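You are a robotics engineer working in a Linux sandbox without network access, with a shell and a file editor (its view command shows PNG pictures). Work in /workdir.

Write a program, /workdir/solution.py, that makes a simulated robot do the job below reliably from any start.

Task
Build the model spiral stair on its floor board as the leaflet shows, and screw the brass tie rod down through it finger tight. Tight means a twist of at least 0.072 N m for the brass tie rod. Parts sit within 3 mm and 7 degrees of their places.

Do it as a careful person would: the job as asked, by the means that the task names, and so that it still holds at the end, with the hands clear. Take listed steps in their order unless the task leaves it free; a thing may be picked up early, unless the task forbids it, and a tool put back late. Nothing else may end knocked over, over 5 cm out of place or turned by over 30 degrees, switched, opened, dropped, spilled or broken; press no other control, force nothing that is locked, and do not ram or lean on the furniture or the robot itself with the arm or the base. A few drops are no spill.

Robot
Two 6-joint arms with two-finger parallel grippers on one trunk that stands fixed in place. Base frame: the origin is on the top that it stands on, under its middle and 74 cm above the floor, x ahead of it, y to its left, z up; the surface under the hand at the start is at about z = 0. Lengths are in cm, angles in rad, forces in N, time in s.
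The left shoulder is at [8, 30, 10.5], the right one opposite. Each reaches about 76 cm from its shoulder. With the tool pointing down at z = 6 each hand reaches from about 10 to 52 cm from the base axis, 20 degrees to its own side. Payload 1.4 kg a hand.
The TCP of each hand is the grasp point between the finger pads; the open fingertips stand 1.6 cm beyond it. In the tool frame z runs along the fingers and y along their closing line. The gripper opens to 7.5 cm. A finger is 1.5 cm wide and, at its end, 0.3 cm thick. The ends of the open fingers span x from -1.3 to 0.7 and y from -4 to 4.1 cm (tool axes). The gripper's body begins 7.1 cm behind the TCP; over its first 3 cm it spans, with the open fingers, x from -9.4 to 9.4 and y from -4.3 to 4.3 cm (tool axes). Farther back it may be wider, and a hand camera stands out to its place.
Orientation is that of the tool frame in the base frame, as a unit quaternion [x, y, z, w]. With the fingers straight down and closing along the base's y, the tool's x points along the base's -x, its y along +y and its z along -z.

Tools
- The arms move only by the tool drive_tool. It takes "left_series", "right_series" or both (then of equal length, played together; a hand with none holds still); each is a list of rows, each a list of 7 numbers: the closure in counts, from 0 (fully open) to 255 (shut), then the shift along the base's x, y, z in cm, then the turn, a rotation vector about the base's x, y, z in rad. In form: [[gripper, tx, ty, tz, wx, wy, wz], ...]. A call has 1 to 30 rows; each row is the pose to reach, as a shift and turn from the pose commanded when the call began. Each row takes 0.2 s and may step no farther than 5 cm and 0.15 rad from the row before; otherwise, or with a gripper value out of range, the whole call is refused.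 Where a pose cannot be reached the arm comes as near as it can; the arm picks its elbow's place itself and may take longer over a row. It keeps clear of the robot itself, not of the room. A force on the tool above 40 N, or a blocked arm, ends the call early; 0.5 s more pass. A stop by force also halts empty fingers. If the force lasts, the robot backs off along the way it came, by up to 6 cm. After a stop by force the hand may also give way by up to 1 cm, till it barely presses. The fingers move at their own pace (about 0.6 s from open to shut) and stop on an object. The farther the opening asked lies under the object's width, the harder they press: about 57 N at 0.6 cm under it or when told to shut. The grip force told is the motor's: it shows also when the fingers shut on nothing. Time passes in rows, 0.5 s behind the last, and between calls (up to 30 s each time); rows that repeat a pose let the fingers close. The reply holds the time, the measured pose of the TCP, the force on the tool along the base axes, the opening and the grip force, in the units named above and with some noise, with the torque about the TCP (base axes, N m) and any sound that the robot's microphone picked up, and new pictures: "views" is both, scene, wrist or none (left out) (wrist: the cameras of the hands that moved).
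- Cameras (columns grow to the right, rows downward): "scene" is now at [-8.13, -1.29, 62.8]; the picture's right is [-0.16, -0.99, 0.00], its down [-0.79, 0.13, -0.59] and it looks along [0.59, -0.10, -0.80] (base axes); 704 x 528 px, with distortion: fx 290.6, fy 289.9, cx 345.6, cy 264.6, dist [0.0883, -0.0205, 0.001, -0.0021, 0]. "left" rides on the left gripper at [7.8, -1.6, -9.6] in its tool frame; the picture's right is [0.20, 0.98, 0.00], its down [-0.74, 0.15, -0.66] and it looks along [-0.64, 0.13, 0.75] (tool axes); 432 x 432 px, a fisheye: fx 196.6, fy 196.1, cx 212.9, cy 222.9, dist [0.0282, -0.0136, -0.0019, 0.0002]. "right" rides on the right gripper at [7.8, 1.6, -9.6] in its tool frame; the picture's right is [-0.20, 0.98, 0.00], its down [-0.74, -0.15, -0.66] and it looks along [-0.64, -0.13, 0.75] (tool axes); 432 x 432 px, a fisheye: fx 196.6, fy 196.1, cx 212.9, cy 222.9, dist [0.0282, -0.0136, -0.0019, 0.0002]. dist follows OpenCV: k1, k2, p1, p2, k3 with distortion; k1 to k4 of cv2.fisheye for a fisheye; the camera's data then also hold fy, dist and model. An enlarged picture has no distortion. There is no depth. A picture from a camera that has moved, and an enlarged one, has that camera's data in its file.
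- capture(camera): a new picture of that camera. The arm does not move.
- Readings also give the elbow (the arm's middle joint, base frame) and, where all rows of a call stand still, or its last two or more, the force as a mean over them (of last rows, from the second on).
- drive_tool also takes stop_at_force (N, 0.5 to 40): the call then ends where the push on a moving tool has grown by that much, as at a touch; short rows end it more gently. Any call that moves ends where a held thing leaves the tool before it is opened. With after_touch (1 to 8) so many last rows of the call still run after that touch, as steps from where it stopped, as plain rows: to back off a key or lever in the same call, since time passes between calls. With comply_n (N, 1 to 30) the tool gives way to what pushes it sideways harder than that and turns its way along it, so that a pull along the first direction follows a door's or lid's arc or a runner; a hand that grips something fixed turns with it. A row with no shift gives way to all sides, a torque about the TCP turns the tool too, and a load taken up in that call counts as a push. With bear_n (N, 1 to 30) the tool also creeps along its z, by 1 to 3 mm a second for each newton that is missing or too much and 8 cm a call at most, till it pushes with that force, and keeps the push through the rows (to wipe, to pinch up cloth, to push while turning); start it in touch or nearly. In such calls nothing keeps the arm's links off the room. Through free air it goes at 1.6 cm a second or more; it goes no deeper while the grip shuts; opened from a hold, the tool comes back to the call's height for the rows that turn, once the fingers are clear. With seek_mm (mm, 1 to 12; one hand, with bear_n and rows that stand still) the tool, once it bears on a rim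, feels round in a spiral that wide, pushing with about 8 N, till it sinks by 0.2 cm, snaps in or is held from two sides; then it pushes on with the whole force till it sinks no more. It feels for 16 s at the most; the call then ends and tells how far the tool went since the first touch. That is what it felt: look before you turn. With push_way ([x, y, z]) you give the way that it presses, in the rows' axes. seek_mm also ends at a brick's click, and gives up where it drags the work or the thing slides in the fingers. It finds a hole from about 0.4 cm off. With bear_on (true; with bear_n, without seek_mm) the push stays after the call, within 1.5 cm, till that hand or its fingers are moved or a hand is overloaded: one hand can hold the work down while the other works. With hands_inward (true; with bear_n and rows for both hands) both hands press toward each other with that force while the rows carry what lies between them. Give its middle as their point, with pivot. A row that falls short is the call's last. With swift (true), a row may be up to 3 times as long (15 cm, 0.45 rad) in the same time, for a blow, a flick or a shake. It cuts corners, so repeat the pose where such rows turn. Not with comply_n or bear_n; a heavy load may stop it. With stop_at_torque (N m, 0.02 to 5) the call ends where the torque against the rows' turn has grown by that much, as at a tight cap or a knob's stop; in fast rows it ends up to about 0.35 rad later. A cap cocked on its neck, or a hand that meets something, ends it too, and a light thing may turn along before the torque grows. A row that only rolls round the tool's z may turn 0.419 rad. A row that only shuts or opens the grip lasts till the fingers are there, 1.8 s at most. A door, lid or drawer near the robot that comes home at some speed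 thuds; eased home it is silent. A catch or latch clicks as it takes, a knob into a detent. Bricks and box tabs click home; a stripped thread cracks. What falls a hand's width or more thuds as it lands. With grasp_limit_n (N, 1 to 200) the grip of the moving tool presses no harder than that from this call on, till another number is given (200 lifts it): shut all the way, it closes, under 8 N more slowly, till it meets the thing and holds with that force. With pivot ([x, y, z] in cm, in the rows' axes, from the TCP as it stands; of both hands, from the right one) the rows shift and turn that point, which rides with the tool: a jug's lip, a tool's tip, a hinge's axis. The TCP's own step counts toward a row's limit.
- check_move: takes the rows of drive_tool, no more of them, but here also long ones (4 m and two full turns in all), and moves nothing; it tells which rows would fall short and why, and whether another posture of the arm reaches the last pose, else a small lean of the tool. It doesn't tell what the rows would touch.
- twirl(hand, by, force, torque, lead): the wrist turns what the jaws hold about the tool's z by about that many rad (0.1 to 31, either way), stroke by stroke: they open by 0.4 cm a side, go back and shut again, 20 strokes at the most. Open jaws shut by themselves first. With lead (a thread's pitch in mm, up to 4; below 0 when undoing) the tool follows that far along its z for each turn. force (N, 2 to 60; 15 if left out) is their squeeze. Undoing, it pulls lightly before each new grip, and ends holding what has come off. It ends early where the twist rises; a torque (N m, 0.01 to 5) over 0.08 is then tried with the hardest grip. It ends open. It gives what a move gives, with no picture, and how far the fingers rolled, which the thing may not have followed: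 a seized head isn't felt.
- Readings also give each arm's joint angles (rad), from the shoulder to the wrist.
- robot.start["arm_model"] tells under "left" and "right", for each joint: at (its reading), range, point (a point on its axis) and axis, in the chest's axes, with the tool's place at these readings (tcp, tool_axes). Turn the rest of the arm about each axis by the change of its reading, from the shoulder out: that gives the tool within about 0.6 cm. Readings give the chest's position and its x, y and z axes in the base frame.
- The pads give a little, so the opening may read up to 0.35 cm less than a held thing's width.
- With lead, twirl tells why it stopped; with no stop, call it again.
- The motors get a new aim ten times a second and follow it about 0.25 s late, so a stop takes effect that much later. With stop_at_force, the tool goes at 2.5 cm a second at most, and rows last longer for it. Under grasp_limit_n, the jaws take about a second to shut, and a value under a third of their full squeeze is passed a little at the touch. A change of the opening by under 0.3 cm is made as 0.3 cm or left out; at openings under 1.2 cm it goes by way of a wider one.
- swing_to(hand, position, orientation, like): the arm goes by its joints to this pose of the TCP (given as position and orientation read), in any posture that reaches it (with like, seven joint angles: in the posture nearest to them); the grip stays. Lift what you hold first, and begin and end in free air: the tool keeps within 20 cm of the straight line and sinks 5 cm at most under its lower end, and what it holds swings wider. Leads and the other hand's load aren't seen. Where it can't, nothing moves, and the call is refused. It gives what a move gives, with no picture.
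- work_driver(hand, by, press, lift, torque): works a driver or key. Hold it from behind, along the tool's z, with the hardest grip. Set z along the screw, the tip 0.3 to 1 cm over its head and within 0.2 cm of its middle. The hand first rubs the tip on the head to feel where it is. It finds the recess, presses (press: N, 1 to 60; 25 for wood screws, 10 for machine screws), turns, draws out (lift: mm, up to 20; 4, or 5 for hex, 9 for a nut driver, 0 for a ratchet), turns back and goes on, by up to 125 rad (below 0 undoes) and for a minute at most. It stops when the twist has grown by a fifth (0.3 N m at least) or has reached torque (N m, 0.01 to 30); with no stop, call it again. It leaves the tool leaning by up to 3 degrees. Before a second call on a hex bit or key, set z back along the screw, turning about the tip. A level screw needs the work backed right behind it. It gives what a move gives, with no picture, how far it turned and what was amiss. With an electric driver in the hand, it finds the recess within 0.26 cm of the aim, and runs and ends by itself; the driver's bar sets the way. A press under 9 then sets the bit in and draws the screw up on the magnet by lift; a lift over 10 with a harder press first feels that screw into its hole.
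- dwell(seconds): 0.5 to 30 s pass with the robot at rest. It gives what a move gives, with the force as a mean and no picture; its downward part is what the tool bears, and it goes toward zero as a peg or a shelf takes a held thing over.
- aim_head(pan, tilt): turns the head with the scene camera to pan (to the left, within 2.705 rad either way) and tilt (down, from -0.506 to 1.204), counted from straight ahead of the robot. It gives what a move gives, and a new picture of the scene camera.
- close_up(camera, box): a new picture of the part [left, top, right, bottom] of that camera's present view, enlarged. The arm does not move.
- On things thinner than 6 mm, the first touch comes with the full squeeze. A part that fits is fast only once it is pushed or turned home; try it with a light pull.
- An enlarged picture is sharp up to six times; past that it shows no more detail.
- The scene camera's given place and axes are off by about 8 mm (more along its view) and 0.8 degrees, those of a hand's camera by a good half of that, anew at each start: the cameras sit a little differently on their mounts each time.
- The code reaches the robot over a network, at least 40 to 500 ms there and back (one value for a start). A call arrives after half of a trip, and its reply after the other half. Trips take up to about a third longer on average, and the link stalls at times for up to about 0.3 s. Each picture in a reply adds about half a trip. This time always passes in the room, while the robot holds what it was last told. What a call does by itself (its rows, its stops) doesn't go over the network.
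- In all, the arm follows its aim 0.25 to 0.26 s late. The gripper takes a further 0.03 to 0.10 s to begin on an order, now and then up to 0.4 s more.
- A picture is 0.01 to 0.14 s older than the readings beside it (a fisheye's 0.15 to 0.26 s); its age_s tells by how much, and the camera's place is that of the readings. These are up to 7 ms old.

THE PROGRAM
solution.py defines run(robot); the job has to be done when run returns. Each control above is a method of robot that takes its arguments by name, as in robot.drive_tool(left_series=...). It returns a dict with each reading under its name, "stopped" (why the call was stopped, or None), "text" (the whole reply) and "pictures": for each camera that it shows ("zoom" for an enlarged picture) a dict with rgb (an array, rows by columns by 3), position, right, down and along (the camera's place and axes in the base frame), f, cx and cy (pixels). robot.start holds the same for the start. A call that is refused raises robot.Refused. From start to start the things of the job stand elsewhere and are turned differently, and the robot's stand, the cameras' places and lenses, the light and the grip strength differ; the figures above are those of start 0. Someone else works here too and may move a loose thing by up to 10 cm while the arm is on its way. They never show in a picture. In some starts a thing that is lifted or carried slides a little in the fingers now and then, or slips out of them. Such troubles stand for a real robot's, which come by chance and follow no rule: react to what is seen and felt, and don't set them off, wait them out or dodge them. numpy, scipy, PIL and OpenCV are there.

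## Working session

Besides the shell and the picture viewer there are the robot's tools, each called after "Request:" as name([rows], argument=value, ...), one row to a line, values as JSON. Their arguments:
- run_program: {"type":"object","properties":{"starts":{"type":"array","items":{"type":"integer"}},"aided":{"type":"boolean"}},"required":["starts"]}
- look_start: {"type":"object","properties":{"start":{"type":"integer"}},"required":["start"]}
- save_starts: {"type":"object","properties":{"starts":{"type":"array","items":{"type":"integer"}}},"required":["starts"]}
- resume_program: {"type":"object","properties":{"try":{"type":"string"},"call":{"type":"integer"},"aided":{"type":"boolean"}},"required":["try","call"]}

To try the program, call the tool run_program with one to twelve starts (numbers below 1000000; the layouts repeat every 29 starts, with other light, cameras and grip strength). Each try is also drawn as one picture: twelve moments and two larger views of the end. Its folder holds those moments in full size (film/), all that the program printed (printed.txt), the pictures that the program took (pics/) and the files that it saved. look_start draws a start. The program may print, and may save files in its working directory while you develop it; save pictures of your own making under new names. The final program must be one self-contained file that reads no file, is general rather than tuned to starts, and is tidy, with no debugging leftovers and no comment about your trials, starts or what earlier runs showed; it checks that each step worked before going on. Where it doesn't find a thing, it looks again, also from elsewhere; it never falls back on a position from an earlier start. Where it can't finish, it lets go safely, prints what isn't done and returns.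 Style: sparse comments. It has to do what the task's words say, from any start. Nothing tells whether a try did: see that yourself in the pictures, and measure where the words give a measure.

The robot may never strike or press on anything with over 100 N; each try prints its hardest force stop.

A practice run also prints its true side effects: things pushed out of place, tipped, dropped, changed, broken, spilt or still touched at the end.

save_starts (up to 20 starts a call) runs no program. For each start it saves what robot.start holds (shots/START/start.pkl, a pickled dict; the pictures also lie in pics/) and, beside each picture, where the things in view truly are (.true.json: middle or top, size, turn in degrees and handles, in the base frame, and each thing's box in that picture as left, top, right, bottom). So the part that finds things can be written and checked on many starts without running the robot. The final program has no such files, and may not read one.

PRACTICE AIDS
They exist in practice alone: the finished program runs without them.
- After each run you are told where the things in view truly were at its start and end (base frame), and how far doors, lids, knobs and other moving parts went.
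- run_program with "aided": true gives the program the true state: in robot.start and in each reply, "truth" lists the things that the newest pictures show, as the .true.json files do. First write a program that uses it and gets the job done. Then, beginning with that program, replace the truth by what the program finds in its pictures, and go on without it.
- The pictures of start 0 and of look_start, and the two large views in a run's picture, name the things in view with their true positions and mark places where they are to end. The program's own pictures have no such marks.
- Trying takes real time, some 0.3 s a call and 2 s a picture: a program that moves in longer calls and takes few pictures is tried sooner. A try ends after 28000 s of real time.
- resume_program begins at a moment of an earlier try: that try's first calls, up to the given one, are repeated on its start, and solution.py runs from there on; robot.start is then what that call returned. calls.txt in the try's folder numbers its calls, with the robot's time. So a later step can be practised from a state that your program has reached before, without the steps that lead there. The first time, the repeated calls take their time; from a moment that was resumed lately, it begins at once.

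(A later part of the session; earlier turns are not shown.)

```bash
cd /workdir; cat src/e_plan.py src/f_2moves.py
```

```text
# ---------------------------------------------------------------- keeping clear

@functools.lru_cache(None)
def hand_shape(side, gap):
    """Six-sided blocks that hold the fingers, the gripper and its camera: their planes and their corners."""
    g, cam = gap / 2, 1.7 if side == 'right' else -1.7
    fingers = np.vstack([block([-0.7, 0.45], [-g - 0.25, g + 0.25], [1.6]), block([-6.5, 0.45], [-g - 2.4, g + 2.4], [-4.8])])
    pieces = [fingers, block([-8.5, 0.7], [-g - 2.5, g + 2.5], [-7, -4.6]), block([-9.4, 0.9], [-4.5, 4.5], [-10.1, -6.3]),
              block([-9, -1], [-4, 4], [-17, -10]), block([-1, 7], [cam / 2 - 1.3, cam / 2 + 1.3], [-14.5, -10]),
              block([6.4, 10], [cam - 1.7, cam + 1.7], [-12, -8.4])]
    solids = [Solid(points, HAND) for points in pieces]
    return np.vstack([s.normals for s in solids]), np.hstack([s.offsets for s in solids]), np.vstack(pieces)


def hand_distance(points, shape):
    outside = np.maximum(points @ shape[0].T - shape[1], 0)
    return np.sqrt(np.square(outside).reshape(len(points), len(shape[1]) // 6, 6).sum(2).min(1))


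def strung(a, b, radius):
    n = int(np.linalg.norm(np.subtract(b, a)) / (0.6 * radius)) + 2
    return np.c_[np.linspace(a, b, n), np.full(n, radius)]


class Room:
    """Obstacles as balls, over the table and in front of the leaning leaflets."""
    CLUTTER, RAILS, LEAFLET_SLOPE = 2.5, 6.5, 0.5

    def __init__(self, balls, back):
        self.balls, self.back = balls, back

    def clearance(self, arm, qs, gap, load=None, low=False):
        """Least distance at each row of joint angles; with low, fingers and load may go down to the table."""
        T, joints = arm.links(np.atleast_2d(qs))
        R, p = T[:, :3, :3], T[:, :3, 3]
        shape = hand_shape(arm.side, round(gap, 1))
        corners = shape[2]
        if load is not None:
            corners = np.vstack([load[:, :3], corners])
        outer = corners @ R.transpose(0, 2, 1) + p[:, None]
        room = np.minimum(outer[:, -32 if low else 0:, 2].min(1) - (self.CLUTTER if low else self.RAILS),
                          (self.back + self.LEAFLET_SLOPE * outer[..., 2] - outer[..., 0]).min(1))

        span = np.linalg.norm(corners - [0, 0, -6], axis=1).max() + 4
        i, j = np.nonzero(cdist(p - 6 * R[:, :, 2], self.balls[:, :3]) - self.balls[:, 3] < span)
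        local = np.einsum('nk,nkl->nl', self.balls[j, :3] - p[i], R[i])
        distance = hand_distance(local, shape)
        if load is not None and len(local):
            distance = np.minimum(distance, cdist(local, load[:, :3]).min(1) - load[0, 3])
        np.minimum.at(room, i, distance - self.balls[j, 3])

        along = np.linspace(0, 1, 6)[:, None, None]
        upper = joints[:, 0] + along * (joints[:, 1] - joints[:, 0])
        own = np.einsum('snk,nkl->snl', upper - p, R).reshape(-1, 3)
        room = np.minimum(room, hand_distance(own, shape).reshape(6, -1).min(0) - 4.0)
        fore = np.vstack([joints[:, k] + along * (joints[:, k + 1] - joints[:, k]) for k in (1, 2)])
        tall = self.balls[self.balls[:, 2] + self.balls[:, 3] > fore[..., 2].min() - 10]
        if len(tall):
            room = np.minimum(room, (cdist(fore.reshape(-1, 3), tall[:, :3]) - tall[:, 3]).min(1).reshape(12, -1).min(0) - 4.2)
        return np.minimum(room, 4.0)

    def route(self, arm, goal, gap, load=None):
        """Corners of a free path through joint space, or None."""
        start = arm.joints
        rng = np.random.default_rng(1)
        ends = np.array([start, goal])
        at_ends = self.clearance(arm, ends, gap, load)

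        def apart(A, B):
            return (cdist(arm.chain.fk(A)[:, :3, 3], arm.chain.fk(B)[:, :3, 3]) + 12 * cdist(A, B, 'chebyshev'))

        def free(qs, margin):
            need = np.minimum(margin, (at_ends - 0.3 + 0.12 * apart(qs, ends)).min(1))
            return self.clearance(arm, qs, gap, load) >= need

        for margin, count in ((2.5, 0), (2.5, 250), (2.0, 600), (1.2, 900)):
            share = np.clip(rng.uniform(-0.5, 1.5, (count, 1)), 0, 1)
            T = arm.chain.fk(start + share * (goal - start))
            spread = rng.choice([3, 6, 12], count)[:, None]
            T[:, :3, 3] += np.c_[rng.normal(size=(count, 2)) * spread, rng.uniform(0, 14, count)]
            out = rz(np.arctan2(T[:, 1, 3] - arm.chain.base[1], T[:, 0, 3] - arm.chain.base[0]))
            T[:, :3, :3] = (out @ about(1, -rng.uniform(0, 0.5, count)) @ rz(rng.normal(size=count) * 0.3)
                            @ out.transpose(0, 2, 1) @ T[:, :3, :3])
            vias = arm.chain.ik(T)
            vias = vias[arm.chain.spare(vias) > 0.06]
            nodes = np.vstack([ends, vias[free(vias, margin + 0.3)][:200] if len(vias) else vias])
            cost = apart(nodes, nodes) + 8
            checked = set()
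            for _ in range(350):
                lengths, before = dijkstra(cost, indices=1, return_predecessors=True)
                if np.isinf(lengths[0]):
                    break
                way = [0]
                while way[-1] != 1:
                    way.append(before[way[-1]])
                for a, b in zip(way, way[1:]):
                    if (a, b) not in checked:
                        if not free(np.linspace(nodes[a], nodes[b], 2 + int(cost[a, b] / 2)), margin).all():
                            cost[a, b] = cost[b, a] = np.inf
                            break
                        checked.add((a, b))
                else:
                    return nodes[way[1:]]
        return None


# ---------------------------------------------------------------- grasps of a hub

class Grasps:
    """All ways to take a part by its hub: tool poses in the part's frame, each with a cost of its own."""

    def __init__(self, kind):
        yaw, tilt = (a.ravel() for a in np.meshgrid(np.radians(np.arange(0, 360, 12)), np.linspace(-0.14, 0.7, 7)))
        middle, half = np.mean(kind.fan), np.ptp(kind.fan) / 2
        over_plate = np.abs(np.abs(wrap(yaw - middle)) - np.pi / 2) < half + 0.55
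        R = tool_axes(yaw, tilt)
        corner = np.c_[-0.4 * np.cos(yaw), -0.4 * np.sin(yaw), np.where(over_plate, 0.6, 0.35)]
        T = np.array([pose(r, c - r @ [0.4, 0, 1.6]) for r, c in zip(R, corner)])
        railing = kind.balls[kind.balls[:, 2] > 0.8]
        railing = railing[np.hypot(railing[:, 0], railing[:, 1]) > 4, :3]
        room = np.array([min(hand_distance(apply(inv(raised(t, h)), railing), hand_shape(side, OPEN)).min()
                             for h in (0, 1.5, 3) for side in ('left', 'right')) for t in T])
        hidden = np.clip(np.abs(wrap(yaw + np.pi - middle + 0.25)) - 1.7, 0, 2)
        cost = 3 * np.abs(tilt - 0.42) + 6 * np.clip(0.27 - tilt, 0, 1) + 0.6 * over_plate + 0.9 * hidden + 1 / np.clip(room, 0.1, 2.5)
        self.poses, self.cost = T[room > 0.7], cost[room > 0.7]


GRASPS = {kind: Grasps(kind) for kind in (TREAD, LANDING)}


def effort(arm, room, stages, grasps):
    """How awkward each grasp is while its part goes through these poses; infinite where it can't be done."""
    qs = arm.solve(np.array(stages)[:, None] @ grasps)
    spare = arm.chain.spare(qs).min(0)
    clear = np.zeros(len(grasps))
    ok = spare > 0.07
    for q in arm.barred:
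        ok &= np.abs(qs[0] - q).max(1) > 0.3
    if ok.any():
        clear[ok] = room.clearance(arm, qs[:, ok].reshape(-1, 6), OPEN, low=True).reshape(len(stages), -1).min(0)
    reach = np.linalg.norm(stages[0][:2, 3] - arm.chain.base[:2])
    cost = 0.25 / np.clip(spare, 0.01, 0.4) + 2 / np.clip(clear, 0.01, 3) + (max(reach - 34, 0) / 9) ** 2
    return np.where(ok & (clear > 0.2), cost, np.inf)
# ---------------------------------------------------------------- getting about and looking round

class Mover:
    def __init__(self, robot):
        self.link = Link(robot)
        self.world = World(self.link)
        self.arms = self.world.arms
        self.rng = np.random.default_rng(0)

    @staticmethod
    def parked(arm):
        out = np.sign(arm.chain.base[1]) * 0.95
        return arm.chain.ik(pose(tool_axes(out, 0.45), arm.chain.base + polar(29, out, 25)))

    def wake(self):
        """Calibrates the hand cameras and takes the arms up and out of the scene camera's way."""
        for arm in self.arms:
            arm.calibrate()
            x, y, z = arm.tool[:3, 3]
            corners = [arm.solve(pose(tool_axes(0, tilt), [x, y, height])) for tilt, height in ((0.2, z + 6), (0.5, 25))]
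            arm.follow(arm.path([arm.joints] + corners + [self.parked(arm)], 3.5))
        self.link.call('aim_head', pan=0, tilt=1.0)

    def go(self, arm, q):
        world = self.world
        route = world.room(arm, world.things()).route(arm, q, arm.gap, world.load(arm)) if arm.chain.spare(q) > 0 else None
        if route is None:
            raise Halted('there is no free way')
        DBG.say('route', arm.side, len(route), arm.links(route)[0][:, :3, 3].round(0).tolist())  #D
        arm.travel(route)

    def park(self, arm):
        if np.abs(arm.joints - self.parked(arm)).max() > 0.1:
            self.go(arm, self.parked(arm))

    def move(self, arm, goal):
        for other in self.arms:
            if other is not arm:
                self.park(other)
        self.go(arm, arm.solve(goal))

    def back_off(self, arm, margin=2.0):
        """Draws a hand out from among things, upwards or, if empty, also backwards."""
        room, load = self.world.room(arm, self.world.things()), self.world.load(arm)
        for _ in range(4):
            goals = [raised(arm.tool, 3)] + [arm.tool @ pose(None, -3 * UP)] * (load is None)
            goals = [T for T in goals if arm.chain.spare(arm.solve(T)) > 0.01]
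            clear = room.clearance(arm, arm.solve(np.array([arm.tool] + goals)), arm.gap, load)
            if clear[0] > margin or not goals:
                return
            arm.line(goals[clear[1:].argmax()], 1.5)

    def vantages(self, arm, cells, hiding):
        """Safe poses of the tool, each with how much of the cells its camera would show."""
        n = 900
        out = self.rng.uniform(-1.5, 1.5, n) - np.sign(arm.chain.base[1]) * 0.4
        T = np.tile(np.eye(4), (n, 1, 1))
        T[:, :3, :3] = tool_axes(out + self.rng.uniform(-0.9, 0.9, n), self.rng.uniform(0.05, 0.55, n))
        T[:, :3, 3] = arm.chain.base + np.c_[unit(np.c_[np.cos(out), np.sin(out)]) * self.rng.uniform(18, 48, (n, 1)),
                                             self.rng.uniform(13, 25, n)]
        T = T[(arm.chain.spare(arm.solve(T)) > 0.12) & (cdist(T[:, :3, 3], cells).min(1) < 30)]
        if len(T):
            T = T[self.world.room(arm, self.world.things(), alone=True).clearance(arm, arm.solve(T), OPEN) >= 4]
        return [(self.world.shown(arm.camera.moved(t), hiding + [(arm.body()[0], t)], cells), t) for t in T]

    def explore(self, kinds):
        """Looks with the hands where the scene camera can't, while parts of these kinds are missing."""
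        world = self.world
        for _ in range(6):
            if all(world.missing(kind) <= 0 for kind in kinds):
                return
            weight = world.unseen * (cdist(world.CELLS, np.vstack([t.balls for t in world.things()])[:, :3]).min(1) > 1.5)
            cells = world.CELLS[self.rng.choice(len(weight), 50, p=weight ** 2 / np.square(weight).sum())]
            shown, T, arm = max(((shown, T, arm) for arm in self.arms
                                 for shown, T in self.vantages(arm, cells, [t.body for t in world.fixed()])),
                                key=lambda v: v[0].sum())
            DBG.say('explore', arm.side, shown.sum(), shown @ cells / shown.sum())  #D
            self.acquaint(arm)
            self.move(arm, T)
            world.glance(arm, shown @ cells[:, :2] / shown.sum(), 20)

    def acquaint(self, arm):
        """Has an arm look at the board once, to bring its camera and the scene camera into agreement."""
        world = self.world
        if not arm.acquainted:
            cells = apply(world.board.T, np.vstack([ring(5.5, FLOOR_Z, 4, np.pi / 4), [[0, 0, PEDESTAL_Z]]]))
            views = self.vantages(arm, cells, [t.body for t in (world.rod, world.stand) if t])
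            self.move(arm, max(views, key=lambda v: v[0].sum() - 0.03 * np.linalg.norm(v[1][:3, 3] - cells[-1]))[1])
            self.seek_stair(arm, arm.look(), [arm.body()], 5)

    def seek_stair(self, arm, view, hiding, doubt=2.0):
        """Finds the board near its place; within doubt the arm is corrected, beyond it the board has been moved."""
        world, tool = self.world, arm.tool
        centre = world.board.T[:2, 3]
        found = detect([BOARD], view.moved(tool), [(s, tool @ T) for s, T in hiding], centre - 14, centre + 14, 2, world.stair_model())
        if not found:
            raise Halted('the board is not to be seen')
        B = inv(tool) @ found[0].T
        B, share, _ = fit(world.stair_model(), B, [view], hiding, 0.4)
        DBG.say('seek stair', between(tool @ B, world.board.T) * U, share)  #D
        DBG.draw('stair', [view], [(world.stair_model(), B)], hiding)  #D
        if found[0].distance(world.board) > doubt or abs(wrap(heading(tool @ B) - heading(world.board.T))) > 0.1:
            world.board.T = upright(tool @ B)
        arm.anchor(B, world.board.T)
        arm.acquainted = True

    def fit_stair(self, arm, views, others, reach):
        """The board's pose in the tool's frame, and the share of the stair's edges that agree with it."""
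        stair, B = self.world.stair_model(), inv(arm.tool) @ self.world.board.T
        if reach > 0.3:
            B, share, _ = fit(stair, B, views[:1], others, reach)
            if share < 0.55:
                self.seek_stair(arm, views[0], others)
                B = inv(arm.tool) @ self.world.board.T
        return fit(stair, B, views, others, 0.25)[:2]

    def survey(self):
        """Finds everything anew, with the arms out of the way."""
        world = self.world
        for arm in self.arms:
            self.park(arm)
        if not world.find_board():
            self.link.call('aim_head', pan=self.rng.uniform(-0.4, 0.4), tilt=self.rng.uniform(0.85, 1.15))
            raise Halted('the floor board is not to be seen')
        world.find_stack()
        if world.leaflet is None:
            world.find_leaflet()
        if not world.held or world.held.kind is not ROD:
            world.find_rod()
        world.parts = []
        if len(world.stack) <= TREADS:
            world.find_parts()
        DBG.say('parts', [(p.kind.name[0], *show(p.T)[[0, 1, 3]].round().tolist()) for p in world.parts])  #D
        if not world.held:
            self.explore([TREAD, LANDING])
```

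```bash
cd /workdir; cat src/f_1world.py src/c_models.py
```

```text
# ---------------------------------------------------------------- what stands where

HUB_BOX = block([-1.3, 2.5], [-1.3, 1.3], [0, RISE + SPIGOT])


class Thing:
    def __init__(self, kind, T, quality=0.0):
        self.kind, self.T, self.quality = kind, T, quality
        self.failures = 0

    @property
    def body(self):
        return self.kind.solids, self.T

    @property
    def balls(self):
        return carried(self.T, self.kind.balls)

    def distance(self, other):
        return np.linalg.norm(self.T[:2, 3] - other.T[:2, 3])


class Hold:
    """A thing in a hand, with its pose L in the tool's frame."""

    def __init__(self, arm, thing, L):
        self.arm, self.thing, self.kind, self.L = arm, thing, thing.kind, L
        self.failures = 0


def upright(T, z=0.0):
    return pose(rz(heading(T)), [T[0, 3], T[1, 3], z])


def detect(kinds, view, hiding, low, high, most=7, solids=None):
    """Things of these kinds that the view shows between two corners of the table, the surest first."""
    maps, found = evidence(view, hiding), []
    for kind in kinds:
        for score, T in search(kind.pattern, view, maps, low, high, most=most):
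            if score > 0.4:
                T, share, agree = fit(solids or kind.solids, T, [view], hiding, 1.0 if kind is BOARD else 0.5,
                                      sigma=(1, 1, 0.5, 0.03, 0.03, 0.2))
                DBG.say('   detect', kind.name, score, show(T), share, agree, level=2)  #D
                if share > 0.6 and agree > 30 and share + score > 1.25:
                    found.append(Thing(kind, T, share + score))
    found.sort(key=lambda f: -f.quality)
    return [f for i, f in enumerate(found) if all(f.distance(g) > 2.2 for g in found[:i])]


def kind_at(level):
    return TREAD if level < TREADS else LANDING


def fit_rod(L, views, others, reach, **options):
    """Fits the rod from several places along its own axis, where its long edges give no hold."""
    fits = []
    for slide in np.linspace(-reach, reach, 1 + 2 * int(reach / 0.25)) if reach >= 0.25 else [0]:
        T = fit(ROD.solids, L @ pose(None, slide * UP), views, others, min(reach, 0.6), **options)[0]
        fits.append(fit(ROD.solids, T, views, others, 0.15, **options))
    return max(fits, key=lambda f: f[2])


class World:
    """The board, the stack on it (in the board's frame), the loose parts and the rod."""
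    LOW, HIGH = np.array([0, -50]), np.array([54, 52])
    CELLS = np.array([[x, y, 0.5] for x in range(4, 54, 2) for y in range(-48, 52, 2)])

    def __init__(self, link):
        self.link = link
        self.arms = [Arm(link, side) for side in ('left', 'right')]
        self.board = self.rod = self.stand = self.leaflet = self.held = self.whole = None
        self.stack, self.parts = [], []
        self.back = 44.0
        self.unseen = np.ones(len(self.CELLS))
        self.scene_fix = np.eye(4)

    def stacked(self, levels=None):
        """The parts on the board; with levels, as they will stand when there are so many."""
        poses = self.stack if levels is None else [seat(k) for k in range(levels)]
        return [Thing(kind_at(k), self.board.T @ T) for k, T in enumerate(poses)]

    def stair_model(self):
        return BOARD.solids + [s for k, T in enumerate(self.stack) for s in placed(kind_at(k).solids, T)]

    def fixed(self, levels=None):
        return [t for t in (self.board, self.rod, self.stand) if t] + (self.stacked(levels) if self.board else [])

    def things(self, skip=None):
        return [t for t in self.fixed() + self.parts if t is not skip]

    def missing(self, kind):
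        return (TREADS if kind is TREAD else 1) - sum(t.kind is kind for t in self.things() + [self.held] if t)

    def load(self, arm):
        if self.held and self.held.arm is arm:
            return carried(self.held.L, self.held.kind.balls)
        return None

    def room(self, arm, things, alone=False):
        balls = [t.balls for t in things + [self.leaflet] if t]
        balls += [strung([0, 0, 3], [0, 0, 55], 3.3), np.c_[ring(3, 1.5, 10), np.full(10, 2)]]
        for other in self.arms:
            balls.append(strung(other.chain.base + UP, other.chain.base + 9 * UP, 4.5))
            balls += [strung(other.chain.base + [x, -8.5, 0], other.chain.base + [x, 8.5, 0], 1.9) for x in (-2, 2)]
            if other is not arm and not alone:
                T, joints = other.links(other.joints)
                line = np.vstack([joints, apply(T, [[-4.4, 0, -7], [0, 0, -1]])])
                balls += [strung(a, b, 5.0) for a, b in zip(line, line[1:])]
                balls.append(strung(*apply(T, [[0, 0, -12], [8, 0, -10]]), 3))
        self.back = max([self.back] + [max(t.balls[:, 0].max() + 0.8, t.T[0, 3] + 5) for t in self.things()])
        return Room(np.vstack(balls), self.back)

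    def arm_bodies(self):
        bodies = []
        for arm in self.arms:
            T, joints = arm.links(arm.joints)
            line = np.vstack([arm.chain.base, joints, apply(T, [[-4.4, 0, -9]])])
            bodies += [([Solid(tube(a, b, 4.2), HAND) for a, b in zip(line, line[1:])], np.eye(4)), (arm.body()[0], T)]
        if self.held:
            bodies.append((self.held.kind.solids, self.held.arm.tool @ self.held.L))
        return bodies

    def scene(self, points=None):
        """A picture of the scene camera; with points, an enlarged one that takes them in."""
        box = None
        if points is not None:
            uv, size = self.whole.project(points), np.array([self.whole.w, self.whole.h])
            half = size * np.clip((np.ptp(uv, axis=0) / size).max(), 1 / 6, 1) / 2
            middle = np.clip((uv.min(0) + uv.max(0)) / 2, half, size - half)
            box = np.r_[middle - half, middle + half]
        return self.link.picture('scene', box).moved(self.scene_fix)

    def pick_out(self, kind, hiding, solids=None):
        """One large thing anywhere on the table, from the scene camera."""
        for score, guess in search(kind.pattern, self.whole, evidence(self.whole, hiding), self.LOW, self.HIGH, cell=0.4, most=3):
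            close = self.scene(apply(guess, block([-11, 11], [-11, 11], [0, 14])))
            for found in detect([kind], close, hiding, guess[:2, 3] - 3, guess[:2, 3] + 3, 1, solids):
                DBG.say(kind.name, show(found.T), found.quality)  #D
                DBG.draw('find', [close], [(solids or kind.solids, found.T)])  #D
                return found.T
        return None

    def find_board(self):
        self.whole = self.scene()
        T = self.pick_out(BOARD, self.arm_bodies(), self.stair_model())
        if T is None and self.stack:
            T = self.pick_out(BOARD, self.arm_bodies())
        if T is not None:
            self.board = Thing(BOARD, upright(T))
            self.scene_fix, self.whole = raised(self.scene_fix, -T[2, 3]), self.whole.moved(pose(None, -T[2, 3] * UP))
        return T is not None

    def find_stack(self):
        """Looks how many parts stand on the board, from the one that was to come next downwards."""
        hiding, known = self.arm_bodies(), self.stack
        for level in range(min(len(known), TREADS), -1, -1):
            self.stack = known[:level]
            solids, place = kind_at(level).solids, self.board.T @ (known + [seat(level)])[level]
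            view = self.scene(apply(place, block([-7, 7], [-7, 7], [-2, 6])))
            others = hiding + [(self.stair_model(), self.board.T)]
            T, share, agree = fit(solids, place, [view], others, 0.4, sigma=(1, 1, 1e-3, 0.003, 0.003, 0.1))
            miss = between(self.board.T @ seat(level), T)
            DBG.say('stack level', level, miss * U, share, agree)  #D
            DBG.draw('level', [view], [(solids, T)], others)  #D
            if share > 0.6 and agree > 60 and np.linalg.norm(miss[:3]) < 0.3 and np.abs(miss[3:]).max() < 0.11:
                self.stack.append(seat(level) @ pose(rz(miss[5])))
                break

    def watch(self, guess, reach=0.5, box=HUB_BOX):
        """The scene camera's picture of the column's top and the landing's pose in it; None if it isn't seen."""
        view, hiding = self.scene(apply(guess, box)), self.arm_bodies()
        below = inv(self.stack[-1])
        model = LANDING.solids + [s for T in self.stack[-3:-1] for s in placed(TREAD.solids, below @ T)]
        T = fit(model, guess, [view], hiding, reach, sigma=(1, 1, 0.01, 0.05, 0.05, 0.05))[0]
        T, share, agree = fit(model, T, [view], hiding, 0.15, sigma=(1, 1, 0.01, 0.05, 0.05, 0.05))
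        DBG.say('   watch', show(T), share, agree)  #D
        DBG.draw('watch', [view], [(model, T)], hiding)  #D
        return (view, T) if share > 0.6 and agree > 150 else None

    def rod_in_column(self, lowest, highest):
        """The height of the rod's tip, if it stands in the column between these."""
        seen = self.watch(self.board.T @ self.stack[-1], 0.8, block([-2, 2], [-2, 2], [-2, highest + 3]))
        if seen is None:
            return None
        view, B = seen[0], seen[1] @ inv(self.stack[-1])
        hiding = self.arm_bodies() + [(self.stair_model(), B)]
        T, share, agree = fit_rod(B @ pose(None, (lowest + highest) / 2 * UP), [view], hiding, (highest - lowest) / 2,
                                  sigma=(0.05, 0.05, 1, 1e-3, 1e-3, 1e-3))
        DBG.say('rod in column', show(inv(B) @ T), share, agree)  #D
        DBG.draw('column', [view], [(ROD.solids, T)], hiding)  #D
        return (inv(B) @ T)[2, 3] if share > 0.5 and agree > 20 else None

    def find_rod(self):
        known, self.rod = self.threaded and self.rod.T[2, 3], None
        hiding = self.arm_bodies() + [(self.stair_model(), self.board.T)]
        if len(self.stack) > TREADS:
            height = self.rod_in_column(ROD_REST - 0.5, ROD_REST + 1) or known
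            if height:
                self.rod = Thing(ROD, pose(None, self.board.T[:3, 3] + height * UP))
                return
        T = self.pick_out(RACK, hiding)
        if T is not None:
            self.rod, self.stand = Thing(ROD, upright(T, ROD_FOOT)), Thing(STAND, upright(T))

    @property
    def threaded(self):
        return self.rod is not None and self.rod.distance(self.board) < 2 and len(self.stack) > TREADS

    def find_leaflet(self):
        maps = evidence(self.whole, self.arm_bodies() + [self.board.body])
        score, T = search(LEAFLET.pattern, self.whole, maps, (self.board.T[0, 3] + 9, -40), (66, 40), cell=0.5, turns=180, most=1)[0]
        DBG.say('leaflet', score, show(T))  #D
        if score > 0.5 and abs(heading(T)) < 0.6:
            self.leaflet, self.back = Thing(LEAFLET, T), max(self.back, T[0, 3] - 0.5)

    def find_parts(self):
        """Forgets the loose parts and finds them anew in enlarged pictures of the scene camera."""
        hiding = self.arm_bodies() + [t.body for t in self.fixed()]
        kinds = [TREAD, LANDING] if len(self.stack) < TREADS else [LANDING]
        found = []
        xs, ys = np.linspace(self.LOW[0], self.HIGH[0], 3), np.linspace(self.LOW[1], self.HIGH[1], 4)
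        for (x0, x1), (y0, y1) in itertools.product(zip(xs, xs[1:]), zip(ys, ys[1:])):
            view = self.scene(block([x0 - 3, x1 + 3], [y0 - 3, y1 + 3], [0, 7]))
            found += detect(kinds, view, hiding, (x0 - 1, y0 - 1), (x1 + 1, y1 + 1))
        self.parts = []
        for f in sorted(found, key=lambda f: -f.quality):
            if all(f.distance(p) > 2.2 for p in self.parts) and self.missing(f.kind) > 0:
                self.parts.append(Thing(f.kind, upright(f.T), f.quality))
        self.unseen = np.exp(-np.square(np.linalg.norm(self.CELLS - self.board.T[:3, 3], axis=1) / 30))
        self.unseen *= np.abs(apply(inv(self.board.T), self.CELLS)).max(1) > 9.5
        self.unseen *= 1 - 0.97 * self.shown(self.whole, hiding, self.CELLS)

    @staticmethod
    def shown(view, hiding, cells):
        """How well, from 0 to 1, the view would show a part at each of these places."""
        points = (cells[:, None] + np.vstack([np.zeros(3), ring(2.5, 0, 5)])).reshape(-1, 3)
        rays = points - view.eye
        free = view.inside(view.project(points), 6) & (rays @ view.T[:3, 2] > 0)
        free[free] = cast(hiding, view.eye, unit(rays[free]))[0] > np.linalg.norm(rays[free], axis=1) - 0.3
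        sharp = np.clip((40 - np.linalg.norm(cells - view.eye, axis=1)) / 12, 0, 1) if view.fisheye else 1
        return free.reshape(len(cells), -1).mean(1) ** 3 * sharp

    def glance(self, arm, centre, span=14, target=None):
        """Looks at the table with a hand camera; corrects the arm by the parts known, and the parts by the picture."""
        local = arm.look()
        tool = arm.tool
        hiding = [(arm.body()[0], tool)] + [t.body for t in self.fixed()]
        found = detect([TREAD, LANDING], local.moved(tool), hiding, centre - span, centre + span)
        pairs = [(p, f, p.T[:2, 3] - f.T[:2, 3]) for f in found for p in self.parts
                 if f.kind is p.kind and abs(wrap(heading(f.T) - heading(p.T))) < 0.17 and f.distance(p) < 3.2]
        if pairs:
            p, f, _ = max(pairs, key=lambda a: sum(np.linalg.norm(a[2] - b[2]) < 1.2 for b in pairs)
                          + 0.5 * (a[0] is target) - 0.01 * np.linalg.norm(a[1].T[:3, 3] - tool[:3, 3]))
            DBG.say('glance innovation', between(f.T, p.T) * U, len(found), len(pairs))  #D
            arm.anchor(inv(tool) @ f.T, p.T)
        view, seen = local.moved(arm.tool), []
        for f in found:
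            T = arm.tool @ inv(tool) @ f.T
            T[:3, 3] = view.eye + (T[:3, 3] - view.eye) * view.eye[2] / (view.eye[2] - T[2, 3])
            f.T = upright(T)
            same = [p for p in self.parts if p not in seen and p.distance(f) < 2.5]
            if not same and self.missing(f.kind) <= 0:
                same = [p for p in self.parts if p not in seen and p.kind is f.kind and p.distance(f) < 14
                        and all(p.distance(g) > 2.5 for g in found)]
            if same:
                part = min(same, key=f.distance)
                sure = f.quality > 1.5 and (part.distance(f) > 3 or np.linalg.norm(f.T[:3, 3] - view.eye) < 24)
                if (sure or part is target) and (part.kind is f.kind or f.quality > part.quality):
                    if part.distance(f) > 0.8:  #D
                        DBG.say('part moved', show(part.T), show(f.T))  #D
                    part.kind, part.T = f.kind, f.T
                    seen.append(part)
            elif self.missing(f.kind) > 0 and f.quality > 1.4:
                DBG.say('new part', f.kind.name, show(f.T), f.quality)  #D
                self.parts.append(f)
                seen.append(f)
        DBG.draw('glance', [view], [p.body for p in seen], [(arm.body()[0], arm.tool)])  #D
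        near = np.abs(self.CELLS[:, :2] - centre).max(1) < span
        self.unseen[near] *= 1 - 0.9 * self.shown(view, hiding, self.CELLS[near])
        return seen
# ---------------------------------------------------------------- the parts and the gripper

STEP_TURN, RISE, SPIGOT = math.radians(30), 1.49, 0.6
FIRST_TURN, FLOOR_Z, PEDESTAL_Z = math.radians(150), 2.0, 3.19
TREADS, HUB = 9, 1.507
TOP = PEDESTAL_Z + (TREADS + 1) * RISE
ROD_SHAFT, ROD_FOOT, ROD_REST, STAND_Z = 15.8, 0.6, 2.75, 5.4


def capped(top, side):
    return lambda n: top if n[2] > 0.3 else side


def bore(z):
    return Solid(turned([(0.222, z - 0.01), (0.222, z + 0.003)], 20), BORE)


def spigot(z, turn):
    profile = [(0.503, z), (0.503, z + SPIGOT - 0.125), (0.396, z + SPIGOT)]
    return [Solid(turned(profile, 4, turn + np.pi / 4), capped(STEEL, SHINY)), bore(z + SPIGOT)]


def hub(z0, z1, paint=BLACK):
    return Solid(turned([(0.993, z0), (0.993, z1 - 0.055), (0.946, z1)]), paint)


def plate(a0, a1):
    arc = np.linspace(a0, a1, 2 + int((a1 - a0) / 0.1))
    return [Solid([polar(r, a, z) for z in heights for r, angles in ((5.61, arc), (0.62, (a0, a1))) for a in angles], paint)
            for heights, paint in (((0.12, 0.34), capped(WOOD, EDGE)), ((0, 0.12), BLACK))]


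def railing(posts, angles, heights):
    line = [polar(6.0, a, z) for a, z in zip(angles, heights)]
    solids = [Solid(tube(a, b, 0.139, 20), WOOD) for a, b in zip(line, line[1:])]
    for a in posts:
        solids.append(Solid(tube(polar(6.0, a, 0.3), polar(6.0, a, np.interp(a, angles, heights)), 0.094, 20), BLACK))
        solids.append(Solid(block([5.5, 6.12], [-0.13, 0.13], [0, 0.3]) @ rz(a).T, BLACK, outline=False))
    return solids


def tread_model():
    angles = np.linspace(-0.236, 0.236, 5)
    return ([hub(0, HUB)] + spigot(HUB, STEP_TURN) + plate(-STEP_TURN / 2, STEP_TURN / 2)
            + railing([0], angles, 5.785 + RISE * angles / STEP_TURN))


def landing_model():
    angles = np.r_[np.linspace(-0.236, 0.264, 5), np.linspace(0.39, 1.01, 6)]
    return ([hub(0, HUB, capped(SLATE, BLACK)), bore(HUB)] + plate(-STEP_TURN / 2, 2 * STEP_TURN)
            + railing([0, 0.436, 0.873], angles, np.minimum(5.785 + RISE * angles / STEP_TURN, 6.55)))


def board_model():
    mat = block([3.4, 6.77], [-1.08, 1.08], [FLOOR_Z, FLOOR_Z + 0.05]) @ rz(math.radians(115.4)).T
    return [Solid(block([-9, 9], [-8.98, 8.93], [0, FLOOR_Z]), capped(FLOOR, PLINTH)),
            Solid(block([7.97, 9], [-9, 8.97], [FLOOR_Z, 6.27]), WALL),
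            Solid(block([-2.03, 7.97], [-9, -7.95], [FLOOR_Z, 6.27]), WALL),
            Solid(mat, RED),
            Solid(turned([(1.285, FLOOR_Z), (1.285, FLOOR_Z + 0.22), (0.95, FLOOR_Z + 0.25)]), BLACK),
            hub(FLOOR_Z, PEDESTAL_Z + 0.015)] + spigot(PEDESTAL_Z + 0.015, FIRST_TURN)


@functools.lru_cache(None)
def gripper_model(gap):
    tip = [[0.4, -0.038, 1.6], [0.4, 0.259, 1.6], [-0.894, -0.072, 1.312], [-0.894, 0.078, 1.312]]
    middle = [[0.409, 0.093, -0.951], [0.409, 0.746, -0.951], [-2.955, 0.075, -0.951], [-2.955, 0.375, -0.951]]
    root = [[0.45, 0.29, -4.8], [0.444, 2.405, -4.8], [-6.46, 0.326, -4.8], [-6.46, 2.2, -4.8]]
    carrier = block([-8.5, 0.7], [0.1, 2.5], [-7, -4.6])
    solids = [Solid((np.array(points) + [0, gap / 2, 0]) * [1, side, 1], HAND, outline)
              for side in (-1, 1) for points, outline in ((tip + middle, True), (middle + root, True), (carrier, False))]
    return solids + [Solid(block([-9.4, 0.9], [-4.5, 4.5], [-10, -6.3]), HAND, outline=False)]


def rod_model():
    shaft = [(0.19, 0.25 - ROD_SHAFT), (0.19, 0)]
    knob = [(0.74, 0), (0.8, 0.07), (0.8, 1.12), (0.28, 1.29)]
    finial = [(0.28, 1.29), (0.44, 1.58), (0.44, 1.86), (0.07, 2.2)]
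    point = Solid(turned([(0.07, 0), (0.18, 0.25)], 24), BLACK, outline=False)
    return [Solid(turned(profile, 24) + ROD_SHAFT * UP, BRASS) for profile in (shaft, knob, finial)] + [point]


def stand_model():
    return [Solid(block([-2, 2], [-2, 2], [0.5, STAND_Z]), BLOCK), Solid(block([-2.9, 2.9], [-2.9, 2.9], [0, 0.5]), BLOCK)]


def seat(level):
    """Where the part of this level belongs, in the board's frame."""
    return pose(rz(FIRST_TURN + level * STEP_TURN), [0, 0, PEDESTAL_Z + level * RISE])


def dots(solids, cell):
    """Balls, as rows of place and radius, that cover the solids' surfaces."""
    points = []
    for s in solids:
        corners = s.points[ConvexHull(s.points).simplices]
        n = int(2 * s.radius / cell * 2) + 2
        mix = np.array([[i, j, n - i - j] for i in range(n + 1) for j in range(n + 1 - i)]) / n
        points.append((mix @ corners).reshape(-1, 3))
    points = np.vstack(points)
    points = points[points[:, 2] > 0.01]
    _, group = np.unique(np.floor(points / cell + 0.5), axis=0, return_inverse=True)
    count = np.bincount(group.ravel())
    return np.c_[np.stack([np.bincount(group.ravel(), c) / count for c in points.T], 1), np.full(len(count), 0.35 * cell)]


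def carried(T, balls):
    return np.c_[apply(T, balls[:, :3]), balls[:, 3]]


def placed(solids, T):
    """The solids moved by T, to be joined to others as one model."""
    copies = [copy.copy(s) for s in solids]
    for s in copies:
        s.points, s.centre, s.normals = apply(T, s.points), apply(T, s.centre), s.normals @ T[:3, :3].T
        s.offsets = s.offsets + s.normals @ T[:3, 3]
    return copies
```

```bash
cd /workdir; cat src/f_3stack.py src/f_6job.py
```

```text
# ---------------------------------------------------------------- stacking

HOPELESS = 30.0


def approach(level):
    """A part's last poses over its seat, kept off the rail of the tread below."""
    return [pose(None, [0, 1.5, max(3.0, 9.5 - seat(level)[2, 3])]), pose(None, [0, 0.5, 1.9]), np.eye(4)]


class Stacker(Mover):
    def lifting(self, kind, T, things):
        """The effort of lifting a part from T, for each arm and grasp."""
        stages = [raised(T, h) for h in (0, 3, 8)]
        return np.array([effort(arm, self.world.room(arm, things, alone=True), stages, GRASPS[kind].poses) for arm in self.arms])

    def seating(self, level):
        world, grasps = self.world, GRASPS[kind_at(level)]
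        stages = [world.board.T @ seat(level) @ T for T in approach(level)[::-1]]
        costs = []
        for arm in self.arms:
            room = world.room(arm, world.fixed(level), alone=True)
            local = apply(inv(stages[0]), room.balls[:, :3])
            room.balls = room.balls[(local[:, 2] + room.balls[:, 3] > 0) & (np.linalg.norm(local, axis=1) > 2)]
            costs.append(grasps.cost + effort(arm, room, stages, grasps.poses))
        return np.array(costs)

    def choose(self):
        """The next move as arm, part, grasp and the place on the table to take it to (None: to its seat)."""
        world = self.world
        level, parts = len(world.stack), world.parts
        levels = range(level, TREADS + 1)
        seats = {k: self.seating(k) for k in levels}
        now = [self.lifting(p.kind, p.T, world.things(p)) + 3 * p.failures for p in parts]
        later = [{k: self.lifting(p.kind, p.T, world.fixed(k)) for k in (3, 6, 9) if k > level} for p in parts]
        cost = np.full((len(parts), len(levels)), 1e4)
        for (i, p), k in itertools.product(enumerate(parts), levels):
            if p.kind is kind_at(k):
                lift = now[i] if k == level else later[i][3 * math.ceil(k / 3)]
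                cost[i, k - level] = min((lift + seats[k]).min(), HOPELESS * (1 + np.isinf(lift).all() * (1 + (k == level))))
        cost[:, 0] -= 200
        order = {level + k: i for i, k in zip(*linear_sum_assignment(cost))}
        DBG.say('plan', [(int(k), int(i), round(float(cost[i, k - level] + 200 * (k == level)), 1)) for k, i in sorted(order.items())])  #D
        for k, i in order.items():
            if cost[i, k - level] == 2 * HOPELESS and np.isfinite(now[i]).any():
                move = self.restage(parts[i], now[i], seats[k])
                if move:
                    return move
        i = order.get(level)
        if i is None or parts[i].kind is not kind_at(level):
            raise Halted(f'no {kind_at(level).name} is to be seen')
        total = now[i] + seats[level]
        if total.min() < HOPELESS:
            a, g = np.unravel_index(total.argmin(), total.shape)
            return self.arms[a], parts[i], GRASPS[parts[i].kind].poses[g], None
        move = self.restage(parts[i], now[i], seats[level])
        if move is None:
            raise Halted(f'the {parts[i].kind.name} is out of reach')
        return move

    def restage(self, part, lift, seating):
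        """A move to a bare place on the table from which the part can be seated."""
        world, kind = self.world, part.kind
        for arm in self.arms:
            self.park(arm)
        view = world.scene()
        bare = (np.ptp(view.rgb, axis=2) < 28) & (view.rgb.mean(2) > 110)
        others = [t for t in world.parts if t is not part] + world.fixed(TREADS)
        taken = np.vstack([t.balls for t in others])[:, :2]
        foot = kind.balls[kind.balls[:, 2] < 1, :3]
        foot = np.vstack([ring(2.5, 0, 8), 1.3 * foot, foot])
        best, spots = (np.inf, None), 0
        for x, y, turn in self.rng.uniform([10, -42, -np.pi], [world.back - 4, 42, np.pi], (3000, 3)):
            T = pose(rz(turn), [x, y, 0])
            points = apply(T, foot)
            own = cdist(points[:, :2], part.balls[:, :2]).min(1) < 1.5
            if cdist(points[:, :2], taken).min() < 2 or not (own | (view.sample(view.project(points), bare * 1.0) > 0.9)).all():
                continue
            there = self.lifting(kind, T, others)
            first = lift + there + GRASPS[kind].cost
            cost = 0.5 * first.min() + min((there + seating).min(), 2 * HOPELESS + 0.2 * np.linalg.norm(T[:2, 3] - [26, 0]))
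            if cost < best[0]:
                a, g = np.unravel_index(first.argmin(), first.shape)
                best = cost, (self.arms[a], part, GRASPS[kind].poses[g], T)
            spots += 1
            if spots > 150 and best[0] < HOPELESS or spots > 500:
                break
        DBG.say('restage', kind.name, show(part.T), best[0], best[1] and show(best[1][3]), spots)  #D
        return best[1]

    def pick(self, arm, part, grasp):
        """Lifts a part, unless it is no longer as it was planned for."""
        world, kind, planned = self.world, part.kind, part.T
        self.acquaint(arm)
        self.move(arm, raised(part.T, 8) @ grasp)
        if part not in world.glance(arm, part.T[:2, 3], target=part):
            world.parts.remove(part)
            raise Halted(f'a {kind.name} is gone')
        stages = [raised(part.T, h) for h in (0, 3, 8)]
        if (part.kind is not kind or np.linalg.norm(between(planned, part.T) * [1, 1, 1, 8, 8, 8]) > 2
                or np.isinf(effort(arm, world.room(arm, world.things(part)), stages, grasp[None])[0])):
            return
        if not arm.allowed(raised(part.T, -0.2) @ grasp):
            arm.barred.append(arm.solve(part.T @ grasp))
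            return
        arm.line(raised(part.T, 2.5) @ grasp)
        L = inv(arm.tool) @ part.T
        views = [arm.look(), arm.look(apply(L, HUB_BOX), 1.6)]
        others = [arm.body()] + [(t.kind.solids, inv(arm.tool) @ t.T) for t in world.things(part) if t.distance(part) < 22]
        L, share = self.track(kind, L, views, others, 0.6)
        DBG.say('near', between(arm.tool @ L, part.T) * U, share)  #D
        DBG.draw('near', views, [(kind.solids, L)], others)  #D
        if share < 0.6 or np.linalg.norm(between(arm.tool @ L, part.T)[:3]) > 1.2:
            part.failures += 1
            arm.line(raised(arm.tool, 5.5))
            return
        arm.anchor(L, part.T)
        arm.line(part.T @ grasp)
        arm.settle(part.T @ grasp, near=(0.1, 0.1, 0.08), angle=0.03, rounds=3)
        L = inv(arm.tool) @ part.T
        arm.grip(0)
        DBG.say('gripped', arm.gap, arm.read('gripper_force'), between(grasp, inv(L)) * U)  #D
        if not 1.5 < arm.gap < 2.4:
            part.failures += 1
            raise Halted('the grasp missed')
        world.parts.remove(part)
        L[1, 3] = 0
        world.held = Hold(arm, part, L)
        arm.line(raised(arm.tool, 8))
        self.in_hand()

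    def track(self, kind, L, views, others, reach):
        """Fits a part near a pose in the tool's frame; if that fits badly, from poses slid along the fingers, too."""
        best = L, 0.0
        for attempt in range(14):
            T = L
            if attempt:
                turn = rot([0, self.rng.normal() * 0.012 * attempt, 0])
                T = pose(turn, self.rng.normal(size=3) * [1, 0.2, 1] * 0.035 * attempt) @ L
            if attempt or reach > 0.3:
                T = fit(kind.solids, T, views[:1], others, max(reach, 0.6))[0]
            T, share, _ = fit(kind.solids, T, views, others, 0.2)
            if share > best[1] + 0.06:
                best = T, share
            if best[1] > 0.78 - 0.015 * attempt:
                break
        return best

    def in_hand(self):
        hold = self.world.held
        arm, kind, L = hold.arm, hold.kind, hold.L
        views = [arm.look(), arm.look(apply(L, HUB_BOX), 1.4)]
        T, share = self.track(kind, L, views, [arm.body()], 0.4)
        DBG.say('in hand', between(L, T) * U, share, arm.gap)  #D
        DBG.draw('held', views, [(kind.solids, T)], [arm.body()])  #D
        DBG.keep('held', views, L=T, gap=arm.gap)  #D
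        if share < 0.55 or arm.gap < 1.2:
            raise Halted(f'the {kind.name} is not in the fingers as it should be')
        hold.L = T
        return T

    def local_seat(self, B, views, others):
        """The next seat, from the topmost part rather than from the board as a whole."""
        world, level = self.world, len(self.world.stack)
        if level == 0:
            foot = fit(BOARD.solids[-4:], B, views, others + [(BOARD.solids[:-4], B)], 0.15, sigma=[0.05] * 3 + [1e-4] * 3)[0]
            return foot @ seat(0)
        below = [(BOARD.solids, B)] + [(TREAD.solids, B @ T) for T in world.stack[:-1]]
        top = inv(B) @ fit(TREAD.solids, B @ world.stack[-1], views, others + below, 0.15, sigma=(0.1, 0.1, 0.1, 0.003, 0.003, 0.05))[0]
        twist = wrap(heading(top) - heading(seat(level - 1)))
        world.stack[-1] = seat(level - 1) @ pose(rz(twist))
        DBG.say('   top', show(inv(seat(level - 1)) @ top) * [10, 10, 10, 1, 1, 1])  #D
        return B @ pose(None, top[:3, 3] - seat(level - 1)[:3, 3]) @ seat(level) @ pose(rz(twist - np.clip(twist, -0.02, 0.02)))

    def sight(self, arm, kind, L, reach=0.25):
        """The held part and its seat, both in the tool's frame."""
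        world, level = self.world, len(self.world.stack)
        stair = world.stair_model()
        B = inv(arm.tool) @ world.board.T
        below = apply(B @ seat(level), block([-1.2, 1.2], [-1.2, 1.2], [-1.3, 0]))
        views = [arm.look(), arm.look(np.vstack([apply(L, HUB_BOX), below]))]
        L, held = self.track(kind, L, views, [arm.body(), (stair, B)], 0.25)
        others = [arm.body(), (kind.solids, L)]
        B, share = self.fit_stair(arm, views, others, reach)
        S = self.local_seat(B, views, others)
        DBG.say('sight: part in seat', show(inv(S) @ L) * [10, 10, 10, 1, 1, 1], held, share, 'innov', between(arm.tool @ B, world.board.T) * U, 'F', arm.read('contact_force'))  #D
        DBG.draw('sight', views, [(kind.solids, L), (stair, B)], [arm.body()])  #D
        DBG.keep('sight', views, L=L, B=B, gap=arm.gap, stack=list(world.stack))  #D
        if min(held, share) < 0.5:
            raise Halted(f'the {kind.name} or its seat is not to be seen')
        arm.anchor(B, world.board.T)
        if world.held:
            world.held.L = L
        return L, S

    def poise(self, L, target, aside):
        """Brings the held part to where lowering it leads onto the spigot, or that far aside of it."""
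        arm, kind = self.world.held.arm, self.world.held.kind
        for _ in range(5):
            poised = nudge(raised(target, SPIGOT - 0.05), np.r_[aside, 0, 0, 0] - 0.35 * arm.dip(L)[1])
            if np.linalg.norm(between(arm.tool @ L, poised)[:3]) > 0.6:
                arm.line(raised(poised, 0.1) @ inv(L), 1.2)
            arm.settle(poised, L, (0.05, 0.05, 0.13))
            L, S = self.sight(arm, kind, L)
            target = arm.tool @ S
            miss = between(target, arm.tool @ L)
            miss += arm.dip(L)[1] * (miss[2] - SPIGOT + 0.05) - np.r_[aside, 0, 0, 0]
            if np.linalg.norm(miss[:2]) < 0.08 and np.abs(miss[3:]).max() < 0.035:
                break
        return L, target, np.linalg.norm(miss[:2]) < 0.2 and np.abs(miss[3:]).max() < 0.06

    def descend(self, L, target):
        """Lowers the held part while it goes down and stays on its line."""
        arm = self.world.held.arm
        miss = between(target, arm.tool @ L)
        for _ in range(4):
            arm.lower(L, min(miss[2], 0.6))
            before, miss = miss, between(target, arm.tool @ L)
            if miss[2] < 0.1 or before[2] - miss[2] < 0.04 or np.linalg.norm(miss[:2]) > 0.3:
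                return

    def mate(self, L, target):
        """Works the held part down onto the spigot."""
        arm, kind = self.world.held.arm, self.world.held.kind
        # The camera judges depth less well than width, so further tries go along its line of sight.
        along = unit(arm.tool[:3, :3] @ (L[:3, 3] - arm.camera.eye) * [1, 1, 0])
        for shift in (0, -0.07, 0.07, 0, -0.14, 0.14):
            L, target, ready = self.poise(L, target, shift * along)
            if not ready:
                continue
            self.descend(L, target)
            L, S = self.sight(arm, kind, L)
            target, height = arm.tool @ S, (inv(S) @ L)[2, 3]
            if height < 0.22:
                return L
            arm.lower(L, height - SPIGOT - 0.3)
        raise Halted(f'the {kind.name} will not go onto its seat')

    def release(self, arm, kind, L):
        """Lets go of a part on its seat; gives its pose and the seat's, and whether it sits."""
        arm.grip(OPEN)
        self.world.held = None
        for _ in range(2):
            L, S = self.sight(arm, kind, L)
            miss = between(np.eye(4), inv(S) @ L)
            if np.linalg.norm(miss[:3]) < 0.25 and np.abs(miss[3:5]).max() < 0.05 and abs(miss[5]) < 0.1:
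                return L, S, True
            self.link.call('dwell', seconds=1.5)
        return L, S, False

    def place(self):
        world, level, hold = self.world, len(self.world.stack), self.world.held
        arm, kind, L = hold.arm, hold.kind, hold.L
        over, beside, _ = approach(level)
        self.move(arm, world.board.T @ seat(level) @ over @ inv(L))
        planned = world.board.T
        L, S = self.sight(arm, kind, L, 1.0)
        if world.board.T is not planned:
            raise Halted('the board has been moved')
        target = arm.tool @ S
        arm.line(target @ beside @ inv(L), 1.2)
        for _ in range(3):
            L, S, sits = self.release(arm, kind, self.mate(L, target))
            if sits:
                break
            target = arm.tool @ S
            arm.grip(0)
            if not 1.5 < arm.gap < 2.4:
                raise Halted(f'the {kind.name} does not sit')
            world.held = hold
            arm.lower(L, -SPIGOT - 0.2)
            L, S = self.sight(arm, kind, L)
        else:
            raise Halted(f'the {kind.name} does not sit')
        twist = wrap(heading(inv(seat(level)) @ inv(world.board.T) @ arm.tool @ L))
        world.stack.append(seat(level) @ pose(rz(twist)))
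        DBG.say('SEATED', level, np.degrees(twist))  #D
        self.back_off(arm, 1.0)

    def set_down(self, T):
        world = self.world
        arm, part = world.held.arm, world.held.thing
        self.move(arm, raised(T, 8) @ inv(world.held.L))
        L = self.in_hand()
        arm.line(raised(T, 1.0) @ inv(L))
        arm.line(raised(T, -0.2) @ inv(L), 0.4)
        arm.grip(OPEN)
        world.held = None
        part.T = T
        world.parts.append(part)
        arm.line(raised(arm.tool, 8))
        if part not in world.glance(arm, T[:2, 3], target=part):
            raise Halted(f'the {part.kind.name} does not stand where it was put')

    def step(self):
        arm, part, grasp, spot = self.choose()
        DBG.say('CHOSE', arm.side, part.kind.name, show(part.T), 'grasp yaw', np.degrees(math.atan2(-grasp[1, 0], -grasp[0, 0])), 'tilt', math.acos(-grasp[2, 2]), spot is not None and show(spot))  #D
        self.pick(arm, part, grasp)
        if self.world.held and spot is not None:
            self.set_down(spot)
# ---------------------------------------------------------------- the whole job

class Builder(Screwer):
    SETBACKS = 12

    def __init__(self, robot):
        super().__init__(robot)
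        self.troubles = (Halted, robot.Refused)
        self.tight = False

    def advance(self):
        world, hold = self.world, self.world.held
        if hold is None:
            if len(world.stack) <= TREADS:
                self.step()
            elif not world.threaded:
                self.take_rod()
            else:
                self.screw()
                self.tight = True
        elif hold.kind is ROD:
            self.insert_rod()
        elif hold.kind is kind_at(len(world.stack)) and hold.failures < 2:
            if hold.failures:
                self.in_hand()
            self.place()
        else:
            self.set_down(hold.thing.T)

    def recover(self):
        """Opens empty fingers and draws both hands clear."""
        world = self.world
        if world.held:
            world.held.failures += 1
            if world.held.arm.gap < 1.1:
                world.held = None
        for arm in self.arms:
            if world.load(arm) is None and abs(arm.gap - OPEN) > 0.3:
                arm.grip(OPEN)
            self.back_off(arm)

    def work(self):
        self.wake()
        for setback in range(self.SETBACKS):
            try:
                if setback:
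                    self.recover()
                self.survey()
                for _ in range(80):
                    self.advance()
                    DBG.check(self)  #D
                    if self.tight:
                        return None
                trouble = 'it goes on for too long'
            except self.troubles as error:
                trouble = str(error)
                DBG.say('SETBACK', trouble, DBG.where())  #D
                DBG.setback(self, trouble)  #D
        return trouble

    def withdraw(self):
        for action in [self.recover] + [functools.partial(self.park, arm) for arm in self.arms]:
            with contextlib.suppress(*self.troubles):
                action()


def run(robot):
    builder = Builder(robot)
    trouble = builder.work()
    builder.withdraw()
    if trouble:
        world = builder.world
        print(f'Not done ({trouble}): {len(world.stack)} of {TREADS + 1} parts are stacked, and the tie rod is',
              'not tight.' if world.threaded else 'not in the column.')
```

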